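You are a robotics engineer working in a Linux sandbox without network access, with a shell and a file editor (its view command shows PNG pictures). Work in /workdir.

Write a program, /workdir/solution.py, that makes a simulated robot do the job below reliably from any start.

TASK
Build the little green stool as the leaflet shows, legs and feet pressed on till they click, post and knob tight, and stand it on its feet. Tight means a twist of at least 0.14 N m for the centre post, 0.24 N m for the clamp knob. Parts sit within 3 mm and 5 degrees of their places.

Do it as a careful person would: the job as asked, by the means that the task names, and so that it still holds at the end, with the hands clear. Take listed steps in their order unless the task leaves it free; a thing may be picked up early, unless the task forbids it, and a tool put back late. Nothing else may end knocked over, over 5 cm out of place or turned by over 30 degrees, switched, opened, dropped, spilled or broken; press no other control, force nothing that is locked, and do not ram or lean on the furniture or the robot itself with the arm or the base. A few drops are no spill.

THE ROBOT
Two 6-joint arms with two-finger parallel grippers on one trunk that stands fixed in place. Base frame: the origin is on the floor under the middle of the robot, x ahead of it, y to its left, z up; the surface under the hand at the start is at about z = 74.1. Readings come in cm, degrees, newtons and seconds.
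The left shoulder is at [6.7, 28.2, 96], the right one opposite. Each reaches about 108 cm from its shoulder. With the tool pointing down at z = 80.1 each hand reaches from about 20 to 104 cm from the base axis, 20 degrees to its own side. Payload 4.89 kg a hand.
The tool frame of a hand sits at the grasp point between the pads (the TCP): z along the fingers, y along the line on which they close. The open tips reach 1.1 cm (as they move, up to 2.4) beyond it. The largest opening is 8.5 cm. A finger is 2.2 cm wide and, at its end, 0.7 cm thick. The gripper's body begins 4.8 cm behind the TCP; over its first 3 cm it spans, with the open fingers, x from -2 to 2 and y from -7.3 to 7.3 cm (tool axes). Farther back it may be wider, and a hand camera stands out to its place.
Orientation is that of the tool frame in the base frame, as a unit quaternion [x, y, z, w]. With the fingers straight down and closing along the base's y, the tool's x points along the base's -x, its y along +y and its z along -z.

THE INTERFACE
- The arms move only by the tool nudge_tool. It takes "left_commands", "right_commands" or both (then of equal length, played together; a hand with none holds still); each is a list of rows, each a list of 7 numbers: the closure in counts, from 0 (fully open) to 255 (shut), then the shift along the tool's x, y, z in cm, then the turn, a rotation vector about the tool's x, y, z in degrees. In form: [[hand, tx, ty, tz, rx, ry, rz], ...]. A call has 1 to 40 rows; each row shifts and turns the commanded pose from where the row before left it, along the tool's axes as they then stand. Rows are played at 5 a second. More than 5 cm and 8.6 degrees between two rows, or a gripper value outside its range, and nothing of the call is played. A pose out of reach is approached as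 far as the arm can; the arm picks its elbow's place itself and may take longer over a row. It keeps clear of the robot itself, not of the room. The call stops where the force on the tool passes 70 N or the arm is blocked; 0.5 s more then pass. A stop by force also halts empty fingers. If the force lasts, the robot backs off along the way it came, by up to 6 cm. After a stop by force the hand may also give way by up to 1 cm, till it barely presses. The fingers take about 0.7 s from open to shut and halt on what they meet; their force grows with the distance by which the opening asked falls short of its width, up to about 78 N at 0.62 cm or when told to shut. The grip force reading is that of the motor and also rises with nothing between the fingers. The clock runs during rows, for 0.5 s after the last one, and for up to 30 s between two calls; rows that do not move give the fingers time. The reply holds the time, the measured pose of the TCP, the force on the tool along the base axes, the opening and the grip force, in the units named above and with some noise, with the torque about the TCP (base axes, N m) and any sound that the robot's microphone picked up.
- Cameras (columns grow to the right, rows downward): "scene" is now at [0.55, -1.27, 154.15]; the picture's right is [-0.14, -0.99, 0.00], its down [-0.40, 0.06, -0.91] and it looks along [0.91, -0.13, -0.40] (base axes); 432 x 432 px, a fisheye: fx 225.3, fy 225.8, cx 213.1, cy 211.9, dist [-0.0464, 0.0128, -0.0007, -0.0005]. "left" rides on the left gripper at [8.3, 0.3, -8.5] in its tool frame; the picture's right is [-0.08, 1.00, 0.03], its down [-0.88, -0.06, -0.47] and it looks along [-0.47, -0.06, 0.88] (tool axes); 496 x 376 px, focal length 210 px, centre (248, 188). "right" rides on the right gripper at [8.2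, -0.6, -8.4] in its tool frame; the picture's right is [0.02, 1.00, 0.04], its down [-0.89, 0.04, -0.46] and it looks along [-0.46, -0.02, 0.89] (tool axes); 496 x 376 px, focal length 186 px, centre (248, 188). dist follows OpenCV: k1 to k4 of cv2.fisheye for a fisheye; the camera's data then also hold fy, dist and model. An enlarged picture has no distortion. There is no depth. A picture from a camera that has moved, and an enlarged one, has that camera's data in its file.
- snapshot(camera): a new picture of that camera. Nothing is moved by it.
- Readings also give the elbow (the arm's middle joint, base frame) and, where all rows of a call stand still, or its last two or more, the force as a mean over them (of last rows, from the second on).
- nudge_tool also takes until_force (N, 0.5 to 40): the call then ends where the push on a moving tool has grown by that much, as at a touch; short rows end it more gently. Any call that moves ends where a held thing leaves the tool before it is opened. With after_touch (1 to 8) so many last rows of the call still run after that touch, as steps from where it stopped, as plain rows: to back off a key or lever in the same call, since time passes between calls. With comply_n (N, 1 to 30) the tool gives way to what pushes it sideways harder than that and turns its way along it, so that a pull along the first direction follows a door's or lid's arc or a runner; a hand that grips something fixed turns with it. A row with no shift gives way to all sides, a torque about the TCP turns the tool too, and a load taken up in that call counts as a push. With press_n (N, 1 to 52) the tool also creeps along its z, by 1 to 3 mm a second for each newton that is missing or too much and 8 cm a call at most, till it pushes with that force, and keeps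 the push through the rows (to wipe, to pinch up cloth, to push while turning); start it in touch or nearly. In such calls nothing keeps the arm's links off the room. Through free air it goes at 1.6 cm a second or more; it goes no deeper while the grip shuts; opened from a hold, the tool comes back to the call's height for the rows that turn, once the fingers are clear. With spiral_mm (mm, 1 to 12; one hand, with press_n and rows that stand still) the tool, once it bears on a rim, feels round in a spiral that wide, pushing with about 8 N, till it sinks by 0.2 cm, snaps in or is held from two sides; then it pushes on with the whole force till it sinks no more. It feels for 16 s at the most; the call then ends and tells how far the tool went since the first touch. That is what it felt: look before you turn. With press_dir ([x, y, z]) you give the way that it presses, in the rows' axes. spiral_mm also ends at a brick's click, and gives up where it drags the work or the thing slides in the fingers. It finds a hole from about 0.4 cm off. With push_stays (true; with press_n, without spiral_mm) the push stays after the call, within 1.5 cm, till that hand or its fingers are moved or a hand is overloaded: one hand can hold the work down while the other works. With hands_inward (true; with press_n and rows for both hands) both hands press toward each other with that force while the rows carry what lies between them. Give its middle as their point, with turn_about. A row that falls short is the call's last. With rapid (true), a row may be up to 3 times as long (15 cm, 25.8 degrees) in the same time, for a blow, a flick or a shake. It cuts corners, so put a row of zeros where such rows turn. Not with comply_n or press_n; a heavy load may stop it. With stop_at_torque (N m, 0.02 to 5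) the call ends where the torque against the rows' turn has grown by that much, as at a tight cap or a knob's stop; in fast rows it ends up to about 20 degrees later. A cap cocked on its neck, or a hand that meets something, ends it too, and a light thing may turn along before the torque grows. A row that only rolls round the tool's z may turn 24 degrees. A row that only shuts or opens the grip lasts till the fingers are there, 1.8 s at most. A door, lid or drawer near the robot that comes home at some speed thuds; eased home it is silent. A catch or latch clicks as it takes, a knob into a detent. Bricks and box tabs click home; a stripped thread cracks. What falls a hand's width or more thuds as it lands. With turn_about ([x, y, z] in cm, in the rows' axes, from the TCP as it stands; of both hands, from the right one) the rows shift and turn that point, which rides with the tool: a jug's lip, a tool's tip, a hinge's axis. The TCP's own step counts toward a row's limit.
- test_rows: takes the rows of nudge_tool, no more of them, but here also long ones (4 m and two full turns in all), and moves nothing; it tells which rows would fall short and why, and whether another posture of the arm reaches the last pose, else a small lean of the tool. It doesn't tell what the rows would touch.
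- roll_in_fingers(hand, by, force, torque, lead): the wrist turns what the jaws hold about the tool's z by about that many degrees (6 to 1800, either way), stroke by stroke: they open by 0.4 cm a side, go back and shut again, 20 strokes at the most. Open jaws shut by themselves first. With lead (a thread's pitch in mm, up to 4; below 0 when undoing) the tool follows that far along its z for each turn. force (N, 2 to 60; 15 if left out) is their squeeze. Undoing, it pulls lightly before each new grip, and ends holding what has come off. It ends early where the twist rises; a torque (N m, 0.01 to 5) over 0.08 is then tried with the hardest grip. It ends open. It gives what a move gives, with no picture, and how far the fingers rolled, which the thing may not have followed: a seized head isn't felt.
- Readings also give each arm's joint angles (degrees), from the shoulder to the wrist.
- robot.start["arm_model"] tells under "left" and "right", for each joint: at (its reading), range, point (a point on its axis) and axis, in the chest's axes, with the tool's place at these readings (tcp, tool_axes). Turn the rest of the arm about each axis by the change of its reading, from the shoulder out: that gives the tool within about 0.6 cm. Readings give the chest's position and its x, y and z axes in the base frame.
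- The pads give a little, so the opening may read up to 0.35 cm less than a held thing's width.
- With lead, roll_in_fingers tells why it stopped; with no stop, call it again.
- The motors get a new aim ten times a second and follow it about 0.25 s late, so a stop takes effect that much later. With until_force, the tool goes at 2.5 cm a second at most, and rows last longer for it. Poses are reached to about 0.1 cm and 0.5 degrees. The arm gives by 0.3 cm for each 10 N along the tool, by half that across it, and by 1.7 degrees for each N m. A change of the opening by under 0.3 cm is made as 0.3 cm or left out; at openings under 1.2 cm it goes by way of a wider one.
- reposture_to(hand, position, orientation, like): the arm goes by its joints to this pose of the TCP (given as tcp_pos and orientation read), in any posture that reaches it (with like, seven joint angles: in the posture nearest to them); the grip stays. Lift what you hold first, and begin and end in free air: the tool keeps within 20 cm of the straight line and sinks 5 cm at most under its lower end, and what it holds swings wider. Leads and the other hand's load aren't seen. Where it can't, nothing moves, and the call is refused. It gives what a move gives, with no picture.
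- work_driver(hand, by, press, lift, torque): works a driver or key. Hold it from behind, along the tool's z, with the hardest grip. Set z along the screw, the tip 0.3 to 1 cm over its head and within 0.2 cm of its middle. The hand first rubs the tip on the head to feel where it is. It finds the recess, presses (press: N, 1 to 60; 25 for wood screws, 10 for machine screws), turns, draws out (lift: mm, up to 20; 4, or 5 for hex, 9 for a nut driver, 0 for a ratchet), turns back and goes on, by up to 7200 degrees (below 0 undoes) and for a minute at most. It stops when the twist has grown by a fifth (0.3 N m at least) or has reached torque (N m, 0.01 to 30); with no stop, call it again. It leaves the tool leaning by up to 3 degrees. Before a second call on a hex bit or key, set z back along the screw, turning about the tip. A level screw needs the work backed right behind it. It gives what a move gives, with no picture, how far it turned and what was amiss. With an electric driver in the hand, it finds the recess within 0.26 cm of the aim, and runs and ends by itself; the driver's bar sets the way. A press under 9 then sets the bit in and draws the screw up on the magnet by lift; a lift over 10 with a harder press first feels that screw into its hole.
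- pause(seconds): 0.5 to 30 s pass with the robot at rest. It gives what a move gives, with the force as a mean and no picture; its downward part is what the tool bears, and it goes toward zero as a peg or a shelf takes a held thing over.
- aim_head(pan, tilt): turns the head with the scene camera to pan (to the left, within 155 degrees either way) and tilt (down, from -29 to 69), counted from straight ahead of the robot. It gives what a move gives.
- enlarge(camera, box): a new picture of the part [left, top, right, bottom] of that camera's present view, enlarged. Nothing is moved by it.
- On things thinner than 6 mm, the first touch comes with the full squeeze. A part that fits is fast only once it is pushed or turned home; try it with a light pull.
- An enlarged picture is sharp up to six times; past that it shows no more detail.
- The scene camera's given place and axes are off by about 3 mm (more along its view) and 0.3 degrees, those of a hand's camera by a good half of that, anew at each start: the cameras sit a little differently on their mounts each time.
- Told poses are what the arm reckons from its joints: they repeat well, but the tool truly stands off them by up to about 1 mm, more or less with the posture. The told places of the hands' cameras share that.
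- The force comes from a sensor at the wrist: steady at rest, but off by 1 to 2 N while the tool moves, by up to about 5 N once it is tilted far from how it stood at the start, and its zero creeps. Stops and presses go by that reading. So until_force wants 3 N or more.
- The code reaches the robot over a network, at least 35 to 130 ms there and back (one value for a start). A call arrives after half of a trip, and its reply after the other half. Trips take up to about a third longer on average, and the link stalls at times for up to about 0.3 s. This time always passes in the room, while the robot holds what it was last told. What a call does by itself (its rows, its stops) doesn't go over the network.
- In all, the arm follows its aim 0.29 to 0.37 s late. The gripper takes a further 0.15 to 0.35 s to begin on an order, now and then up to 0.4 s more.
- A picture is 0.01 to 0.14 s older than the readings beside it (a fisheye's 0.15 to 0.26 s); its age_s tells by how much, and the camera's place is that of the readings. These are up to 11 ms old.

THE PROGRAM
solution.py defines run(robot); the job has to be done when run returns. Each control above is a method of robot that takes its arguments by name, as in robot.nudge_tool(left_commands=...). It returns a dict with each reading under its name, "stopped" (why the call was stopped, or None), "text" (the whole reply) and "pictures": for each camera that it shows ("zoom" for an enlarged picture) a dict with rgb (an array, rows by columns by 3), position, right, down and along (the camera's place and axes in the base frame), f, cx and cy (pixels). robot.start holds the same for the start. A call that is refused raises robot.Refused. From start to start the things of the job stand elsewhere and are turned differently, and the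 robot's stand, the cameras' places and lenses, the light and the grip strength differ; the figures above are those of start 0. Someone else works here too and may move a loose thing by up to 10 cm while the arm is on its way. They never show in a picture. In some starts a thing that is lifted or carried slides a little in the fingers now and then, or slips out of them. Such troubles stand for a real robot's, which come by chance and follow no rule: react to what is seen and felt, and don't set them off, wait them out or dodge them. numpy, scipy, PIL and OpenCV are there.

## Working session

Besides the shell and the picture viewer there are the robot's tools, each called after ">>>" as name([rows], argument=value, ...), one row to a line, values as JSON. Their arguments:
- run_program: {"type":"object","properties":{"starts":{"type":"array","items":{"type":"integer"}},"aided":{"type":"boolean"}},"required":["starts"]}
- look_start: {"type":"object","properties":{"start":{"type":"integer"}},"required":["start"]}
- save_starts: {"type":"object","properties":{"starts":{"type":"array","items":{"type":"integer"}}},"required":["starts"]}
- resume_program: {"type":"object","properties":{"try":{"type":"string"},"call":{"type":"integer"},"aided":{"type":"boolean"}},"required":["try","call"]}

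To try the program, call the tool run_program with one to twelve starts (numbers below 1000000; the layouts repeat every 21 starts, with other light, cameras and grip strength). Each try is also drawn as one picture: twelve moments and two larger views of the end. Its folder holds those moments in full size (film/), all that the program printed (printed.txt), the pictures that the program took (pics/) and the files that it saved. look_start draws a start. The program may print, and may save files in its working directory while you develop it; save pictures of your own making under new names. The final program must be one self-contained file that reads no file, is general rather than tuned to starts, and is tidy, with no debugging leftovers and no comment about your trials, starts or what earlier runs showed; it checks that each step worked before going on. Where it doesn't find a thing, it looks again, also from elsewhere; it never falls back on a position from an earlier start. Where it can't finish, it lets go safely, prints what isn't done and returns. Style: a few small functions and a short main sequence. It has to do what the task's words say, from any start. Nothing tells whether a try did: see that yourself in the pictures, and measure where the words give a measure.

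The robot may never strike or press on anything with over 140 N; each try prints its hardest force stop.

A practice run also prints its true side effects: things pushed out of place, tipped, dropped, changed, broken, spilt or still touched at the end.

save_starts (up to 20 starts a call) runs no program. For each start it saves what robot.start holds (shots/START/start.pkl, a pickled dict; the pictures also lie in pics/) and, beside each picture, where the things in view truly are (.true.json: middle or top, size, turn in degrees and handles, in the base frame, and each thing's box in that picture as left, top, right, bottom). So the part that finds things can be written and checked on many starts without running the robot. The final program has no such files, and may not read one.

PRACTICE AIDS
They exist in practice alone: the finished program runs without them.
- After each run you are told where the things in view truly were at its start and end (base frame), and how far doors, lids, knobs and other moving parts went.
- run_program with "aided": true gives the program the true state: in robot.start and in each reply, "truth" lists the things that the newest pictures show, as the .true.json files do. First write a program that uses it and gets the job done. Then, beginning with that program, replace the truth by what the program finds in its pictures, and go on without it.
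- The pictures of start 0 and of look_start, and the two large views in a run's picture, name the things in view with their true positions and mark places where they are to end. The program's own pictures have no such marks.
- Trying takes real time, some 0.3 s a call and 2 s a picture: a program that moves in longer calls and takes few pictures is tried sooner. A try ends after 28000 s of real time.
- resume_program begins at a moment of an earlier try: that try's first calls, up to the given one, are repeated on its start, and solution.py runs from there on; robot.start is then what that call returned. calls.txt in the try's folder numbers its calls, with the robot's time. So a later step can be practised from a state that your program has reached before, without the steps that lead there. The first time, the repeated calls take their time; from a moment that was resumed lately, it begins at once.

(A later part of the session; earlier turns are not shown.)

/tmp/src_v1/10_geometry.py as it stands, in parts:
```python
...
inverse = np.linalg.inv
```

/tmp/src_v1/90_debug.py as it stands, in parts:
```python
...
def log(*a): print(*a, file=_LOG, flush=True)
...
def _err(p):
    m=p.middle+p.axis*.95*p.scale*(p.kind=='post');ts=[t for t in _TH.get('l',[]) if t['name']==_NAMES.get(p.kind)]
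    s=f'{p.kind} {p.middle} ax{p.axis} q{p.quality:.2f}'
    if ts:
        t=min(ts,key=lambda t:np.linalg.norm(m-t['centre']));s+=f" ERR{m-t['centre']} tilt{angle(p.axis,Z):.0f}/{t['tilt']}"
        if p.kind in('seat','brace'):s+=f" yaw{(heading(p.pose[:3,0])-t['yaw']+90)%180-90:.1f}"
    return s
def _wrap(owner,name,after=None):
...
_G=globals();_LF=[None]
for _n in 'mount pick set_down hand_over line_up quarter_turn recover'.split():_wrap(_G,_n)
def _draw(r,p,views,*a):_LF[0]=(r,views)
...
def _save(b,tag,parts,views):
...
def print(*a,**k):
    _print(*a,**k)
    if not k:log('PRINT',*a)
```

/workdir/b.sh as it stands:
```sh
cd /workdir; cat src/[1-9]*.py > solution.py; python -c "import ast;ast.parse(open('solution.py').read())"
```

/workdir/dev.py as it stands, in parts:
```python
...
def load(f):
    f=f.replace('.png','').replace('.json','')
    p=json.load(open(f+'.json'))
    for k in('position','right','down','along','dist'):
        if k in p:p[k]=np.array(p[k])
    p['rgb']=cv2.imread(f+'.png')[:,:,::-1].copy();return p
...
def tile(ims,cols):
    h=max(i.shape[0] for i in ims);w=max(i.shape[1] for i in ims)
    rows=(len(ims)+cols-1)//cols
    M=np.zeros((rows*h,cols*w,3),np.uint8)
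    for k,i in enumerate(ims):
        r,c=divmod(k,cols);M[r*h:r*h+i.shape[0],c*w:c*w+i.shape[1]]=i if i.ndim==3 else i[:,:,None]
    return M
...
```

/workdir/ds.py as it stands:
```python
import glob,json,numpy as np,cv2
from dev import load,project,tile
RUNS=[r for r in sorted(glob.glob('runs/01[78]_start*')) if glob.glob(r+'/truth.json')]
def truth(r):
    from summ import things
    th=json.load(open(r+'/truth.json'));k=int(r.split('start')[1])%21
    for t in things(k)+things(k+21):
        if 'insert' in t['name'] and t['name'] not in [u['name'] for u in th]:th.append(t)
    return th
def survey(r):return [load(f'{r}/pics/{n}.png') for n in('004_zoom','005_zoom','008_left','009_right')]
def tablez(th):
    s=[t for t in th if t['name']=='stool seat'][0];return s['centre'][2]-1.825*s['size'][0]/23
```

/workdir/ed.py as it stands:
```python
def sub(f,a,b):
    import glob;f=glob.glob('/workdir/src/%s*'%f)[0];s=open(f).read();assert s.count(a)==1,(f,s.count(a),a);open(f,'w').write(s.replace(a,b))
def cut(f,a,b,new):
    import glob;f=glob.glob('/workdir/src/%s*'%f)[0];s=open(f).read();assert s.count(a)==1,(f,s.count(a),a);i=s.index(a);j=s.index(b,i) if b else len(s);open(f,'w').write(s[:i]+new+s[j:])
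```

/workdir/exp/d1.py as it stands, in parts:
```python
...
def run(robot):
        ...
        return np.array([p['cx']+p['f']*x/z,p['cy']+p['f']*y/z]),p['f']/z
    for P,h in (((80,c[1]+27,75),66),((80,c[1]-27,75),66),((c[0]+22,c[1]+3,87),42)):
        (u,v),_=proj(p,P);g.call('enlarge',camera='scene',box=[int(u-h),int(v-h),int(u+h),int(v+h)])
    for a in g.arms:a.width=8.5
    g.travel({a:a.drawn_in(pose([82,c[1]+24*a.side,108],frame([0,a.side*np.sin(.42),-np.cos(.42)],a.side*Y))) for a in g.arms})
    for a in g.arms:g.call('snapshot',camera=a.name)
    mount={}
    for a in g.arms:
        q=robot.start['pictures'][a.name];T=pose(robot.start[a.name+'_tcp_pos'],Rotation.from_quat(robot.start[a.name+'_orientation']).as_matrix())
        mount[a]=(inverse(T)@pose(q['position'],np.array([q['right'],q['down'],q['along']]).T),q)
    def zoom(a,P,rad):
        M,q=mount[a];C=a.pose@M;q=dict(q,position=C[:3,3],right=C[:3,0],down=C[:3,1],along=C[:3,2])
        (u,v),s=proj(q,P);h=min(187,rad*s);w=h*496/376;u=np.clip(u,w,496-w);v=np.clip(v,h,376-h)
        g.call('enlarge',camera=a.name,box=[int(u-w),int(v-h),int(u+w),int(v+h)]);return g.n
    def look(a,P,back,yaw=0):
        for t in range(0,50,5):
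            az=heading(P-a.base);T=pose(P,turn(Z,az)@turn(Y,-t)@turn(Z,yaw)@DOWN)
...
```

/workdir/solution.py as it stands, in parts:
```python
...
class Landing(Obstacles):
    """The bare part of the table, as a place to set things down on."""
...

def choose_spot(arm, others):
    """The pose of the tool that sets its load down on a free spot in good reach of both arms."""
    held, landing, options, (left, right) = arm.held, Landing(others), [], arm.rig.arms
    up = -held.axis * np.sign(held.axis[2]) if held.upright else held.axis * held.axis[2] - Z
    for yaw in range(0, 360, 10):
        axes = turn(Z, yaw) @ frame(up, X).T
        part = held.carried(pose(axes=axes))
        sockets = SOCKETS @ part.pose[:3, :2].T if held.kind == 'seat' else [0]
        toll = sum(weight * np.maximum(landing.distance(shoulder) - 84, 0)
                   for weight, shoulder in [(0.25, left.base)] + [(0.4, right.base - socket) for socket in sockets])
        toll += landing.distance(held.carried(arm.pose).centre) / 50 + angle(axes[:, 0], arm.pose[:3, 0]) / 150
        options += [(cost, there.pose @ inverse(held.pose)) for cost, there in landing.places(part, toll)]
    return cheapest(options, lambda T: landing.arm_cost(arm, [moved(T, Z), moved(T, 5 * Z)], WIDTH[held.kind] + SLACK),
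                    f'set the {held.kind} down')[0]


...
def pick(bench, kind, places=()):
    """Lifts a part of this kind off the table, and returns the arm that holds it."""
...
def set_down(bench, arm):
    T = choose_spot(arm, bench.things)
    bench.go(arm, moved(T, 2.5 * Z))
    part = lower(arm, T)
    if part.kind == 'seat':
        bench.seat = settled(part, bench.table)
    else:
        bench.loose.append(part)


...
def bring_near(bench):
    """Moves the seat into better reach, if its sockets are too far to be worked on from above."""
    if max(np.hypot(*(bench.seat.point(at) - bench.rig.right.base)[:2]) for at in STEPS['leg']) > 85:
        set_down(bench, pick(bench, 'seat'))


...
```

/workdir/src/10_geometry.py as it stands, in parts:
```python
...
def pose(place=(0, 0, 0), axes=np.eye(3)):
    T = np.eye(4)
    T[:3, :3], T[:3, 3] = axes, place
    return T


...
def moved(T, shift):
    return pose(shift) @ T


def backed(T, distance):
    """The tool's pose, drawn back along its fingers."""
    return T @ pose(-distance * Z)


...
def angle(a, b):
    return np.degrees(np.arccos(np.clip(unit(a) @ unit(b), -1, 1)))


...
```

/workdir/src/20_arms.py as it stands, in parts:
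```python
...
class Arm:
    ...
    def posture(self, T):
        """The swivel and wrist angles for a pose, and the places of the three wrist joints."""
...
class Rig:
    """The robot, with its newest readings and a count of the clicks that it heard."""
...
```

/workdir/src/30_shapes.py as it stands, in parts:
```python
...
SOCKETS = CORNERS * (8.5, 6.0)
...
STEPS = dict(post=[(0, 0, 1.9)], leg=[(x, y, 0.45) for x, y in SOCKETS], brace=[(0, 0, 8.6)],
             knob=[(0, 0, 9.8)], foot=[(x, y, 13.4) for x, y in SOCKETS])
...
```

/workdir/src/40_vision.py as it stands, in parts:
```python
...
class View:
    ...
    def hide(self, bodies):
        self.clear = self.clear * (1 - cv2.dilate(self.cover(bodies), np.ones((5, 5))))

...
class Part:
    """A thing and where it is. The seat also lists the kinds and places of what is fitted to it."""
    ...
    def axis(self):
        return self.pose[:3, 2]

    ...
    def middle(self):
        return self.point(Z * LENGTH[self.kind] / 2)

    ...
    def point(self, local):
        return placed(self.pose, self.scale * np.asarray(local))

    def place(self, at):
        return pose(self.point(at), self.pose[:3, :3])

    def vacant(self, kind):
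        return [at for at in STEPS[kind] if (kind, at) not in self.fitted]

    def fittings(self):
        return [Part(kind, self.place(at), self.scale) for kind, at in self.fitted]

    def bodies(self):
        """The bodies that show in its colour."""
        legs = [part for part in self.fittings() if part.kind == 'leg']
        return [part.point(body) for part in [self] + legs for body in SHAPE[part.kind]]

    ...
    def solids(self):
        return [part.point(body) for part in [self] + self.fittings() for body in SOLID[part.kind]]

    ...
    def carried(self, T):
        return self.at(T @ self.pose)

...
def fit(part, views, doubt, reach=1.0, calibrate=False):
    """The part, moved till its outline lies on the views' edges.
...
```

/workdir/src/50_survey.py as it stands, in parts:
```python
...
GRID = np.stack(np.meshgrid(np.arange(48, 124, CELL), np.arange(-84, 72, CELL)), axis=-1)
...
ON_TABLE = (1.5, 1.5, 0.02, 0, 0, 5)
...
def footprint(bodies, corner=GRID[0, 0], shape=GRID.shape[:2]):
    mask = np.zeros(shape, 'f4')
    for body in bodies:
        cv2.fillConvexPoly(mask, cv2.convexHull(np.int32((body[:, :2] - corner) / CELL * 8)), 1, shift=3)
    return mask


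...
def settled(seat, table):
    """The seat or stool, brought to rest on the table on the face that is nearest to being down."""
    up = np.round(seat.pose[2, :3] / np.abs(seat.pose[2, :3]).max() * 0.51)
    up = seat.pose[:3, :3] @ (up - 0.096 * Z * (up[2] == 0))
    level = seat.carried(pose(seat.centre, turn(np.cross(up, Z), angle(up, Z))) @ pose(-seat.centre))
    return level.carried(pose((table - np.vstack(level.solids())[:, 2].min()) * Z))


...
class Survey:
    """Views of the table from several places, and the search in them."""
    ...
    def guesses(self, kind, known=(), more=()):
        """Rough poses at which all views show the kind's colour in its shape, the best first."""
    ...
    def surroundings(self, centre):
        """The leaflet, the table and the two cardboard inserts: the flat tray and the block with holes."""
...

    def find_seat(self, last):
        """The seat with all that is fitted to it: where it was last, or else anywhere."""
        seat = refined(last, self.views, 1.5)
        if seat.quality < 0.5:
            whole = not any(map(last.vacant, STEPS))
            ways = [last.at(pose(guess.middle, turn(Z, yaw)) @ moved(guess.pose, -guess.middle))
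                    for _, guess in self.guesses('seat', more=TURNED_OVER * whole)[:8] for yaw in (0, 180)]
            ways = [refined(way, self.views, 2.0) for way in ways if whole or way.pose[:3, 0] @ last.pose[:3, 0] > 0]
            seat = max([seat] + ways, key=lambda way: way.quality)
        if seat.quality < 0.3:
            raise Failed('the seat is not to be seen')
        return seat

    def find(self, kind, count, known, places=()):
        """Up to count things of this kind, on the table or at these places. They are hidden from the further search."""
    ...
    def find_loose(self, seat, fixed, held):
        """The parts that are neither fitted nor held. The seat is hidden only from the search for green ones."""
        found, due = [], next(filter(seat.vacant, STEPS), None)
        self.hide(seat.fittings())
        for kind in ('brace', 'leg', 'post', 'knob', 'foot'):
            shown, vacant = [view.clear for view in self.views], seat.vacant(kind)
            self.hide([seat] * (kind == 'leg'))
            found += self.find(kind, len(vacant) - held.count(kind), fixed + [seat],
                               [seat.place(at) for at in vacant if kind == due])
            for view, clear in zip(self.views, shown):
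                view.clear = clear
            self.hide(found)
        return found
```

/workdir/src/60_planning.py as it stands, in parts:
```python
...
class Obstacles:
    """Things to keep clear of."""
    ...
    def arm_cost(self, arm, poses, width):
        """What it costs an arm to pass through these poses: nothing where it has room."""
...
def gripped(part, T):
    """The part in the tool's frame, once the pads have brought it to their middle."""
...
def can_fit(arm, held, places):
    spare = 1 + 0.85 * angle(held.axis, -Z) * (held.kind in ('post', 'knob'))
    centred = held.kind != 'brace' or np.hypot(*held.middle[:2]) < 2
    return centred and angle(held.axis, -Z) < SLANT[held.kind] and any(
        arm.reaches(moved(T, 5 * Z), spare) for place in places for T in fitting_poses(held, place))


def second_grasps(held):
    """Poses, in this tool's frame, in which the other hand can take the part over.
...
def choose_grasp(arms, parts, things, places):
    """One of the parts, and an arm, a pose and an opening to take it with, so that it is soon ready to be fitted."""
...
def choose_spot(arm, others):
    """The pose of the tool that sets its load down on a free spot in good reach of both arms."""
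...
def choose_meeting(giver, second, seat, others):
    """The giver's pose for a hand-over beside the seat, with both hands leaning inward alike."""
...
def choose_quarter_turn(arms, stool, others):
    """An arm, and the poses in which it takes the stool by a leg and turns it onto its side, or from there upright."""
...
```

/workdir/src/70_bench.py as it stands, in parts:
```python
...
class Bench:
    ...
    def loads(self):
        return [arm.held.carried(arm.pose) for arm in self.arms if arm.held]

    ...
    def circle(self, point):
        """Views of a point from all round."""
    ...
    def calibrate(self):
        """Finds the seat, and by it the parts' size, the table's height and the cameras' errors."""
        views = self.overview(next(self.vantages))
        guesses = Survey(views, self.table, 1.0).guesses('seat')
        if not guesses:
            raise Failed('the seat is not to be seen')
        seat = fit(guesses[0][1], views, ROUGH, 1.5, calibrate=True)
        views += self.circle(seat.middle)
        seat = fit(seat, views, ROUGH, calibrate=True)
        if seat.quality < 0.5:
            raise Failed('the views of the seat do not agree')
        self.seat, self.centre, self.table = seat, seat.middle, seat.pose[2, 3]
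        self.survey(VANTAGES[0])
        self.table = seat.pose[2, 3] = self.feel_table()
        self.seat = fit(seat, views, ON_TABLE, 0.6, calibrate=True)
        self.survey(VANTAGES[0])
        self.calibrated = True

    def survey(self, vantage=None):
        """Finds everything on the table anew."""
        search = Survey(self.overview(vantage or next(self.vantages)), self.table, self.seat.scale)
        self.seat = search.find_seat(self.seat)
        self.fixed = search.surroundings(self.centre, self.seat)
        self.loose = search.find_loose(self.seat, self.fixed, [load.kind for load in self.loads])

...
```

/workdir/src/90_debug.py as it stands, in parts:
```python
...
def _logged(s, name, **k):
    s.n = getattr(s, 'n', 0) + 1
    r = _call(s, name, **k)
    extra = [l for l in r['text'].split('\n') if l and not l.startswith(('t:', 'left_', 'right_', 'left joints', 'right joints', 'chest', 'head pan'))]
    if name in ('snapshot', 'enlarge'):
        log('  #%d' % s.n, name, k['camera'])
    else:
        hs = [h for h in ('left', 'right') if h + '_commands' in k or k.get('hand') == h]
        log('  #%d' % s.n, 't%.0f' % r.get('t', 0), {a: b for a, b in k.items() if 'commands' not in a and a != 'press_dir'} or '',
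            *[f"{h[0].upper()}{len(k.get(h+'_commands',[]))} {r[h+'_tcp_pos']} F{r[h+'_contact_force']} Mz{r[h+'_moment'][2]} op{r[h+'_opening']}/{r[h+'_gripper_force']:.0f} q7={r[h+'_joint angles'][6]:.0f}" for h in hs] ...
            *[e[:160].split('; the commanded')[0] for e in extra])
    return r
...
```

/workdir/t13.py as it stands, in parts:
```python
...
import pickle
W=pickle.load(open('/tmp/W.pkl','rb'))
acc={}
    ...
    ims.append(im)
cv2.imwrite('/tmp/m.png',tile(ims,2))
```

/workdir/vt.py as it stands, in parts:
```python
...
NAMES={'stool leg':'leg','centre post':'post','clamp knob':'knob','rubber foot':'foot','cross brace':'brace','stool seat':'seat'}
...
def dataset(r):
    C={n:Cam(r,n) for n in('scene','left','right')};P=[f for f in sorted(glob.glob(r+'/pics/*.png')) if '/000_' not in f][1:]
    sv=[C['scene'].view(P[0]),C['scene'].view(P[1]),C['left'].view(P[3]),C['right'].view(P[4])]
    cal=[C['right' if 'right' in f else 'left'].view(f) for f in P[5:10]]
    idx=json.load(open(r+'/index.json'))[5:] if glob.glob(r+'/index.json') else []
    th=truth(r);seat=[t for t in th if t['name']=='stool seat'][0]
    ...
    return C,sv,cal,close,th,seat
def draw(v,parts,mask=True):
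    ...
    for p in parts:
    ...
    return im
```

```bash
cd /workdir && python - <<'E'
from ed import *
sub('50','''    def find_seat(self, last):''','''    @contextlib.contextmanager
    def without(self, parts):
        """Hides these parts for a while."""
        shown = [view.clear for view in self.views]
        self.hide(parts)
        yield
        for view, clear in zip(self.views, shown):
            view.clear = clear

    def find_seat(self, last):''')
cut('50','''        self.hide(seat.fittings())''',None,'''        self.hide(seat.fittings() + fixed[:1])
        for kind in ('brace', 'leg', 'post', 'knob', 'foot'):
            with self.without(found + [seat] * (kind == 'leg')):
                found += self.find(kind, len(seat.vacant(kind)) - held.count(kind), fixed + [seat],
                                   [seat.place(at) for at in seat.vacant(kind) if kind == due])
        return found
''')
sub('70','''        self.fixed = search.surroundings(self.centre, self.seat)
''','''        if not self.calibrated:
            with search.without([self.seat]):
                self.fixed = search.surroundings(self.centre)
''')
sub('70','''        self.seat, self.centre, self.table = seat, seat.middle, seat.pose[2, 3]''','''        self.seat, self.centre, self.table = seat, self.centre if self.fixed else seat.middle, seat.pose[2, 3]''')
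E
cat > t6.py <<'E'
from vt import *
import pickle
def truemid(p):return p.middle+(p.axis*.95*p.scale if p.kind=='post' else 0)
def world(r,verbose=True):
    C,sv,cal,close,th,t=dataset(r);z=tablez(th);t0=time.time()
    s=Survey(sv,74,1).guesses('seat')[0][1];s=fit(s,sv,[2,2,1,0,0,5],1.5,True);s=fit(s,sv+cal,[2,2,1,0,0,5],1,True);dz=s.pose[2,3]-z
    s.pose[2,3]=z;s=fit(s,sv+cal,ON_TABLE,.6,True);out=f"{r[-2:]}"
    known=[s];S=Survey(sv,z,s.scale)
    with S.without([s]):known+=S.surroundings(s.middle)
    le,ta,tray,bl=known[1:]
    out+=f" {np.round((le.middle-s.middle)[:2])}"
    known+=S.find_loose(s,known[1:],[])
    for k,n in(('brace',1),('leg',4),('post',1),('knob',1),('foot',4)):
        f=[p for p in known if p.kind==k]
        tr=[np.array(u['centre']) for u in th if NAMES.get(u['name'])==k]
        e=max([min([np.linalg.norm(truemid(p)-c) for p in f]+[99]) for c in tr]+[0])
        out+=f" |{k[:3]} "+(f"e{e:.1f} " if tr else '')+(f"q{min(p.quality for p in f):.2f}" if len(f)>=n else 'MISS')
    if verbose:print(out,'%.0fs'%(time.time()-t0),flush=True)
    return C,sv,cal,close,th,known
if __name__=='__main__':
  ims=[];W={}
  for r in RUNS:
    C,sv,cal,close,th,known=world(r);W[r]=([(p.kind,p.pose,p.scale) for p in known],{n:c.error for n,c in C.items()})
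    if r[-2:] in sys.argv[1:]:ims+=[draw(v,known,False) for v in dataset(r)[1]]
  pickle.dump(W,open('/tmp/W.pkl','wb'))
  if ims:cv2.imwrite('/tmp/m.png',tile(ims,4))
E
cat > t12.py <<'E'
from vt import *
import pickle
W=pickle.load(open('/tmp/W.pkl','rb'))
class Rb:start={}
g=Rig(Rb)
def put(a,T):g.state[a.name+'_tcp_pos']=T[:3,3];g.state[a.name+'_orientation']=Rotation.from_matrix(T[:3,:3]).as_quat()
def far(s):return max(np.linalg.norm(s.point([*k,0])[:2]-g.right.base[:2]) for k in SOCKETS)
ims=[]
for r in RUNS:
    if sys.argv[1:] and r[-2:] not in sys.argv[1:]:continue
    t0=time.time();known=[Part(*p) for p in W[r][0]];out=r[-2:];marks=[]
    im=np.zeros((*GRID.shape[:2],3));im[...,0]=footprint(known[2].bodies())*90;im[...,2]=footprint([b for p in known[1:] if p.kind!='table' for b in p.solids()])*120+footprint([b for p in known[5:] for b in p.solids()])*120
    for a in g.arms:put(a,a.rest)
    for k in STEPS:
        for at in STEPS[k]:
            seat=known[0]
            if len(seat.fitted)<2 and far(seat)>86:
                _,arm,T,_=choose_grasp(g.arms,[seat],known,[]);put(arm,T);arm.held=gripped(seat,T);T2=choose_spot(arm,known[1:]);put(arm,arm.rest)
                known[0]=seat=arm.held.carried(T2);arm.held=None;out+=f' >{far(seat):.0f}'
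            places=[seat.place(a) for a in seat.vacant(k)]
            try:
                p,arm,T,w=choose_grasp(g.arms,[p for p in known if p.kind==k],known,places);known.remove(p);h=gripped(p,T);c=Obstacles(known).arm_cost(arm,[moved(T,.9*Z),backed(T,4),backed(T,7.5)],w)
                mode='' if can_fit(arm,h,places) else 'h' if second_grasps(h) else 'SET'
                if mode=='h' and len(marks)<2:
                    put(arm,T);M=choose_meeting(arm,second_grasps(h)[0],seat,known[1:]);put(arm,arm.rest);marks.append(h.carried(M).middle)
                if k!='foot':out+=f" {k[0]}:{arm.name[0].upper()}{mode}"+(f"<{angle(T[:3,2],-Z):.0f}" if angle(T[:3,2],-Z)>8 else '')+(f"!{c:.1f}" if c>1.5 else '')+(f"w{w:.1f}" if w>6 else '')
            except Failed as e:out+=f" {k[0]}:NONE({e})"
            seat.fitted+=((k,at),)
    out+=' %.0fs'%(time.time()-t0);t0=time.time();im[...,1]=footprint(seat.solids())*70
    for q in range(2):
        try:arm,poses=choose_quarter_turn(g.arms,seat,known[1:])
        except Failed as e:out+=' FLIPNONE';break
        c=Obstacles(known[1:]).arm_cost(arm,poses,5)
        seat=settled(seat.carried(poses[-1]@inverse(poses[0])),known[2].middle[2]);out+=f" F{arm.name[0]} {arm.posture(poses[0])[0][1:].round()}{arm.posture(poses[-1])[0][1:].round()} c{c:.1f} up{seat.axis[2]:.2f}"
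        cv2.drawContours(im,cv2.findContours(footprint([np.vstack(seat.solids())]).astype('u1'),cv2.RETR_LIST,1)[0],-1,[(0,255,255),(255,255,255)][q],1)
    for m in marks:cv2.circle(im,tuple(np.int32((m[:2]-GRID[0,0])*3)),4,(255,255,0),-1)
    ims.append(im.astype('u1').transpose(1,0,2)[::-1,::-1][20:].copy())
    print(' '.join(out.split()),'%.0fs'%(time.time()-t0),flush=True)
cv2.imwrite('/tmp/m.png',tile(ims,4))
E
cp /tmp/W.pkl /tmp/W0.pkl; (python t6.py > /tmp/t6.txt 2>&1 &) ; timeout 560 python t12.py; cat /tmp/t6.txt
```

```text
26 >87 p:Lh<8!2.5 >87 l:Lh l:Lh l:Lh<9 l:Lh<12 b:R k:R 5s Fl [ -52. 35. -156.][-16. -32. -61.] c0.3 up-0.10 Fr [ -2. -24. 94.][-1. 60. 89.] c0.2 up-1.00 1s
27 >84 p:Lh l:Lh l:Lh<8 l:LSET<44!5.1 l:LSET<43w6.4 b:R k:R 4s Fl [ -55. 29. -161.][ 11. -34. -109.] c0.3 up-0.10 Fl [ 0. 24. -89.][-10. -59. -78.] c0.1 up-1.00 0s
28 >84 p:Lh l:L l:Lh l:Lh<9 l:Lh<10 b:RSET k:R 6s Fl [ -52. 36. -155.][ 5. -35. -99.] c0.3 up-0.10 Fr [-14. -20. 126.][-8. 60. 81.] c0.2 up-1.00 0s
29 >91 p:Lh >91 l:L l:Lh l:Lh<8 l:Lh<12 b:R<19 k:R 3s Fl [ -57. 22. -167.][ -9. -34. -75.] c0.3 up-0.10 Fl [ 13. 21. -58.][ -2. -60. -88.] c0.1 up-1.00 0s
30 >84 p:Lh l:L<13 l:Lh l:Lh<12 l:Lh<8 b:R k:R 7s Fr [ 46. -44. 34.][-2. 35. 86.] c0.1 up-0.10 Fr [ 10. -22. 64.][ 15. 59. 107.] c0.2 up-1.00 0s
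31 p:Lh l:L<9 l:Lh l:Lh<18 l:Rh b:R k:R 9s Fr [ 44. -46. 37.][-1. 35. 88.] c0.1 up-0.10 Fr [ 10. -23. 66.][ 17. 58. 110.] c0.2 up-1.00 0s
32 >85 p:Lh l:Lh l:Lh l:Lh<16 l:Lh<16 b:R k:L 6s Fl [ -51. 38. -154.][-17. -32. -60.] c0.3 up-0.10 Fr [ -1. -24. 93.][ 1. 60. 92.] c0.2 up-1.00 1s
33 >87 p:Lh >87 l:Lh l:Lh l:L<26 l:Lh<17 b:R k:L 3s Fl [ -56. 25. -164.][ 14. -33. -114.] c0.3 up-0.10 Fl [ -1. 24. -93.][ -2. -60. -88.] c0.2 up-1.00 0s
34 >87 p:Lh >87 l:L l:Lh<8 l:Lh<8 l:Lh b:R k:L 6s Fl [ -51. 37. -154.][ 24. -27. -135.] c0.3 up-0.10 Fl [ -11. 22. -117.][-22. -57. -64.] c0.2 up-1.00 0s
35 >92 p:Lh >93 l:L l:Lh l:Lh l:Lh<19 b:R k:R 3s Fr [ -55. 29. -161.][ 9. -34. -105.] c0.3 up-0.10 Fr [ 2. 24. -86.][ 32. -54. -128.] c0.2 up-1.00 0s
36 >82 p:Lh l:Lh l:L<22 l:Lh l:Lh<16!1.5 b:R k:R 6s Fr [ 48. 42. -32.][ -7. -35. -79.] c0.1 up-0.10 Fr [ 12. 21. -59.][ 7. -60. -98.] c0.2 up-1.00 0s
37 >85 p:Lh<10!3.7 l:Lh l:Lh l:Lh<8 l:Lh<16 b:R k:L 6s Fl [ -55. 29. -162.][ 10. -34. -107.] c0.3 up-0.10 Fl [ 2. 24. -86.][-14. -59. -73.] c0.1 up-1.00 0s
38 >82 p:Lh l:Lh l:Lh l:Lh<9 l:Lh<30w6.4 b:R k:R 4s Fr [ 38. 51. -45.][ 6. -35. -100.] c0.2 up-0.10 Fr [ 6. 24. -76.][ 31. -55. -126.] c0.2 up-1.00 0s
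39 >87 p:Lh<8 >88 l:Lh l:Lh l:Lh<16 l:Lh<32w7.8 b:R k:L 3s Fl [ -56. 27. -163.][ 10. -34. -108.] c0.3 up-0.10 Fl [ 1. 24. -88.][-12. -59. -76.] c0.1 up-1.00 0s
40 >91 p:Lh >91 l:L l:L<23 l:Lh l:LSET<44w7.8 b:R k:L 3s Fr [ -55. 28. -162.][ 10. -34. -107.] c0.3 up-0.10 Fr [ 2. 24. -86.][ 35. -53. -131.] c0.2 up-1.00 0s
41 >84 p:Lh<10 l:L l:Lh l:Lh l:Lh b:R<10 k:R 3s Fl [ -29. 55. -123.][ 13. -33. -112.] c0.2 up-0.10 Fl [ -0. 25. -90.][ 38. -50. -136.] c0.6 up-1.00 0s
42 >84 p:Lh l:L l:Lh l:Lh l:Lh<8 b:R k:L 2s Fl [ -55. 29. -161.][ 9. -34. -106.] c0.3 up-0.10 Fl [ 2. 24. -85.][ 34. -53. -130.] c0.6 up-1.00 0s
43 >83 p:Lh l:Lh l:Lh l:Lh<8 l:Lh b:R k:R 3s Fl [ -55. 30. -161.][-13. -33. -68.] c0.3 up-0.10 Fr [ -4. -24. 99.][ 9. 60. 100.] c0.2 up-1.00 0s
45 >95 p:Lh >84 l:L<12 l:Lh l:Lh!1.8 l:LSET<44 b:R k:L 7s Fl [ -53. 34. -157.][ 6. -35. -100.] c0.3 up-0.10 Fl [ 4. 24. -80.][-22. -57. -64.] c0.1 up-1.00 0s
46 >83 p:Lh l:Lh l:Lh l:Lh l:Lh<9 b:R k:R 4s Fl [ -40. 49. -138.][ 19. -31. -124.] c0.2 up-0.10 Fl [ -6. 24. -104.][-39. -50. -44.] c0.2 up-1.00 0s
26 [18. -6.] |bra e0.2 q0.75 |leg e0.3 q0.75 |pos e0.2 q0.82 |kno e0.2 q0.73 |foo e0.4 q0.74 5s
27 [23.  0.] |bra e0.2 q0.74 |leg e0.7 q0.52 |pos e0.2 q0.72 |kno e0.2 q0.57 |foo e0.4 q0.67 5s
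28 [15.  5.] |bra e0.2 q0.76 |leg e0.2 q0.78 |pos e0.2 q0.84 |kno e0.1 q0.67 |foo e0.2 q0.48 5s
29 [24.  3.] |bra e0.2 q0.78 |leg e0.7 q0.67 |pos e0.4 q0.91 |kno e0.1 q0.76 |foo e0.3 q0.72 5s
30 [17.  2.] |bra e0.6 q0.74 |leg e0.7 q0.77 |pos e0.3 q0.73 |kno e0.3 q0.69 |foo e0.6 q0.67 5s
31 [ 18. -10.] |bra e0.3 q0.82 |leg e0.5 q0.86 |pos e0.3 q0.78 |kno e0.3 q0.85 |foo e0.6 q0.34 5s
32 [22. -6.] |bra e0.1 q0.69 |leg e0.6 q0.75 |pos e0.2 q0.70 |kno e0.4 q0.79 |foo e0.3 q0.76 6s
33 [18.  2.] |bra e0.4 q0.65 |leg e1.5 q0.51 |pos e0.1 q0.67 |kno e0.2 q0.79 |foo e0.5 q0.56 5s
34 [18.  4.] |bra e0.3 q0.64 |leg e0.6 q0.65 |pos e0.4 q0.82 |kno e0.2 q0.79 |foo e0.4 q0.73 5s
35 [17.  1.] |bra e0.3 q0.84 |leg e0.2 q0.78 |pos e0.4 q0.88 |kno e0.2 q0.86 |foo e0.3 q0.73 5s
36 [19. -3.] |bra e0.1 q0.75 |leg e0.5 q0.82 |pos e0.1 q0.79 |kno e0.2 q0.79 |foo e0.3 q0.67 5s
37 [18. -2.] |bra e0.2 q0.82 |leg e0.4 q0.89 |pos e0.3 q0.89 |kno e0.3 q0.87 |foo e0.2 q0.81 5s
38 [23. -4.] |bra e0.2 q0.75 |leg e0.5 q0.82 |pos e0.2 q0.95 |kno e0.1 q0.75 |foo e0.2 q0.75 5s
39 [19. -2.] |bra e0.4 q0.74 |leg e0.9 q0.84 |pos e0.3 q0.71 |kno e0.1 q0.86 |foo e0.5 q0.75 5s
40 [22. -3.] |bra e0.1 q0.85 |leg e0.7 q0.51 |pos e0.4 q0.67 |kno e0.2 q0.61 |foo e0.2 q0.95 5s
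41 [18. -4.] |bra e0.2 q0.67 |leg e0.5 q0.73 |pos e0.6 q0.77 |kno e0.3 q0.74 |foo e0.3 q0.50 5s
42 [24.  8.] |bra e0.4 q0.75 |leg e0.5 q0.57 |pos e0.1 q0.77 |kno e0.2 q0.67 |foo e0.3 q0.59 5s
43 [23. -1.] |bra e0.2 q0.64 |leg e0.4 q0.88 |pos e0.2 q0.82 |kno e0.4 q0.61 |foo e0.4 q0.61 5s
```

View /tmp/m.png

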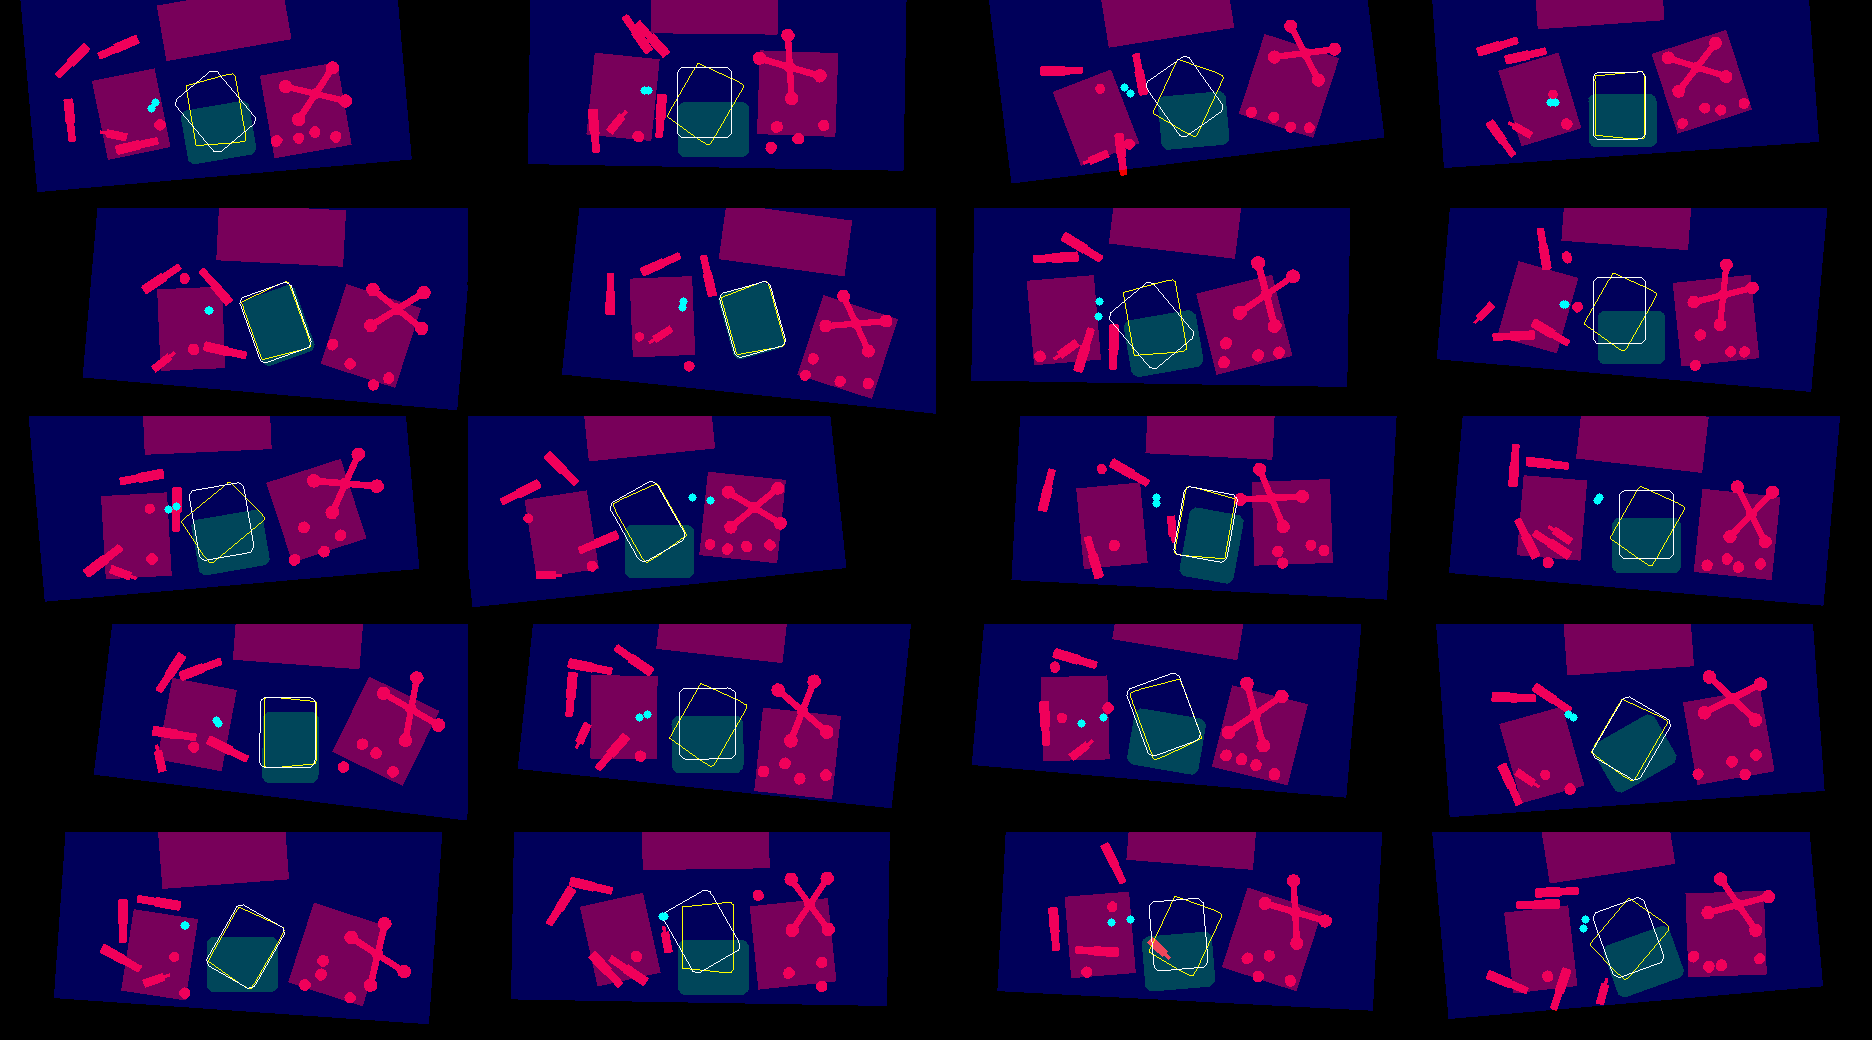

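```bash
cd /workdir && python - <<'E'
from ed import *
sub('60','''def choose_spot(arm, others):
    """The pose of the tool that sets its load down on a free spot in good reach of both arms."""
    held, landing, options, (left, right) = arm.held, Landing(others), [], arm.rig.arms''','''def choose_spot(arm, held, start, others):
    """The pose of the tool that sets its load down on a free spot in good reach of both arms."""
    landing, options, (left, right) = Landing(others), [], arm.rig.arms''')
sub('60','''held.carried(arm.pose).centre) / 50 + angle(axes[:, 0], arm.pose[:3, 0]) / 150''','''held.carried(start).centre) / 50 + angle(axes[:, 0], start[:3, 0]) / 150''')
sub('80','choose_spot(arm, bench.things)','choose_spot(arm, arm.held, arm.pose, bench.things)')
cut('80','''    if max(np.hypot(*(bench.seat.point(at) - bench.rig.right.base)''','''        set_down(bench, pick(bench, 'seat'))''','''    def remoteness(seat):
        return max(np.hypot(*(seat.point(at) - bench.rig.right.base)[:2]) for at in STEPS['leg'])

    seat, arm, T, _ = choose_grasp(bench.arms, [bench.seat], bench.things, ())
    goal = choose_spot(arm, gripped(seat, T), T, bench.others)
    if remoteness(seat) > max(86, remoteness(seat.carried(goal @ inverse(T))) + 2.5):
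''')
s=open('src/90_debug.py').read()
s=s.replace("'mount pick set_down hand_over line_up quarter_turn recover'","'mount pick set_down hand_over line_up quarter_turn free_hands tighten push_top'")
s+='''_wrap(_G,'holds_fast',lambda r,b,*a:(log('FAST',r,_err(_LF[0][0])),_save(b,'fast',[_LF[0][0]],_LF[0][1])))
import pickle as _pk,base64 as _b64
_rem=remaining
def _pp(p):return (p.kind,p.pose,p.scale,p.fitted)
def remaining(b):
    if not b.loads:_pk.dump(dict(seat=_pp(b.seat),fixed=list(map(_pp,b.fixed)),loose=list(map(_pp,b.loose)),tight=b.tight,table=b.table,centre=b.centre,calibrated=b.calibrated,err=[c.error for c in(b.scene,*b.eyes.values())],w=[a.width for a in b.arms]),open('state%04d.pkl'%b.rig.n,'wb'))
    return _rem(b)
_RESUME=None
def _init(r,b,*a):
    if _RESUME:
        d=_pk.loads(_b64.b64decode(_RESUME))
        for c,e in zip((b.scene,*b.eyes.values()),d.pop('err')):c.error=e
        for arm,w in zip(b.arms,d.pop('w')):arm.width=w
        vars(b).update(d);b.seat=Part(*b.seat);b.fixed=[Part(*p) for p in b.fixed];b.loose=[Part(*p) for p in b.loose]
_wrap(Bench,'__init__',_init)
'''
open('src/90_debug.py','w').write(s)
E
cat > r.sh <<'E'
# usage: sh r.sh runs/NNN_startS call [extra.py]
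cd /workdir; sh b.sh; echo "_RESUME='$(base64 -w0 $1/state$(printf %04d $2).pkl)'" >> solution.py; [ -n "$3" ] && cat $3 >> solution.py; true
E
cat > chk.py <<'E'
import ast,builtins,sys,symtable
src=open('/workdir/solution.py').read();top=symtable.symtable(src,'s','exec');G={s.get_name() for s in top.get_symbols() if s.is_assigned() or s.is_imported() or s.is_namespace()}
used=set()
def walk(t):
    for s in t.get_symbols():
        if s.is_global() and s.is_referenced():
            used.add(s.get_name())
            if s.get_name() not in G and not hasattr(builtins,s.get_name()):print('UNDEFINED',s.get_name(),t.get_name(),t.get_lineno())
    for c in t.get_children():walk(c)
walk(top);print('unused globals',G-used)
tree=ast.parse(src);defs={n.name for n in ast.walk(tree) if isinstance(n,ast.FunctionDef)}|{n.attr for n in ast.walk(tree) if isinstance(n,ast.Attribute) and isinstance(n.ctx,ast.Store)}
at={n.attr for n in ast.walk(tree) if isinstance(n,ast.Attribute) and isinstance(n.ctx,ast.Load) and not(isinstance(n.value,ast.Name) and n.value.id in('np','cv2','ndimage','itertools','Rotation'))}
print('foreign attrs',sorted(at-defs));print('unused attrs',defs-at-used-{n.id for n in ast.walk(tree) if isinstance(n,ast.Name)})
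E
sed -i 's/T2=choose_spot(arm,known\[1:\])/T2=choose_spot(arm,arm.held,T,known[1:])/' t12.py; sh b.sh; python chk.py
```

```text
unused globals {'run'}
foreign attrs ['Refused', 'SPOTS', 'T', 'add', 'any', 'append', 'argmax', 'as_matrix', 'as_rotvec', 'astype', 'b64decode', 'contextmanager', 'copy', 'count', 'dump', 'equations', 'extend', 'fromkeys', 'get', 'inv', 'items', 'join', 'max', 'mean', 'min', 'norm', 'pop', 'reshape', 'round', 'setdefault', 'shape', 'solve', 'split', 'splitlines', 'start', 'startswith', 'sum', 'suppress', 'time', 'tolist', 'update', 'upper', 'values']
unused attrs {'run'}
```

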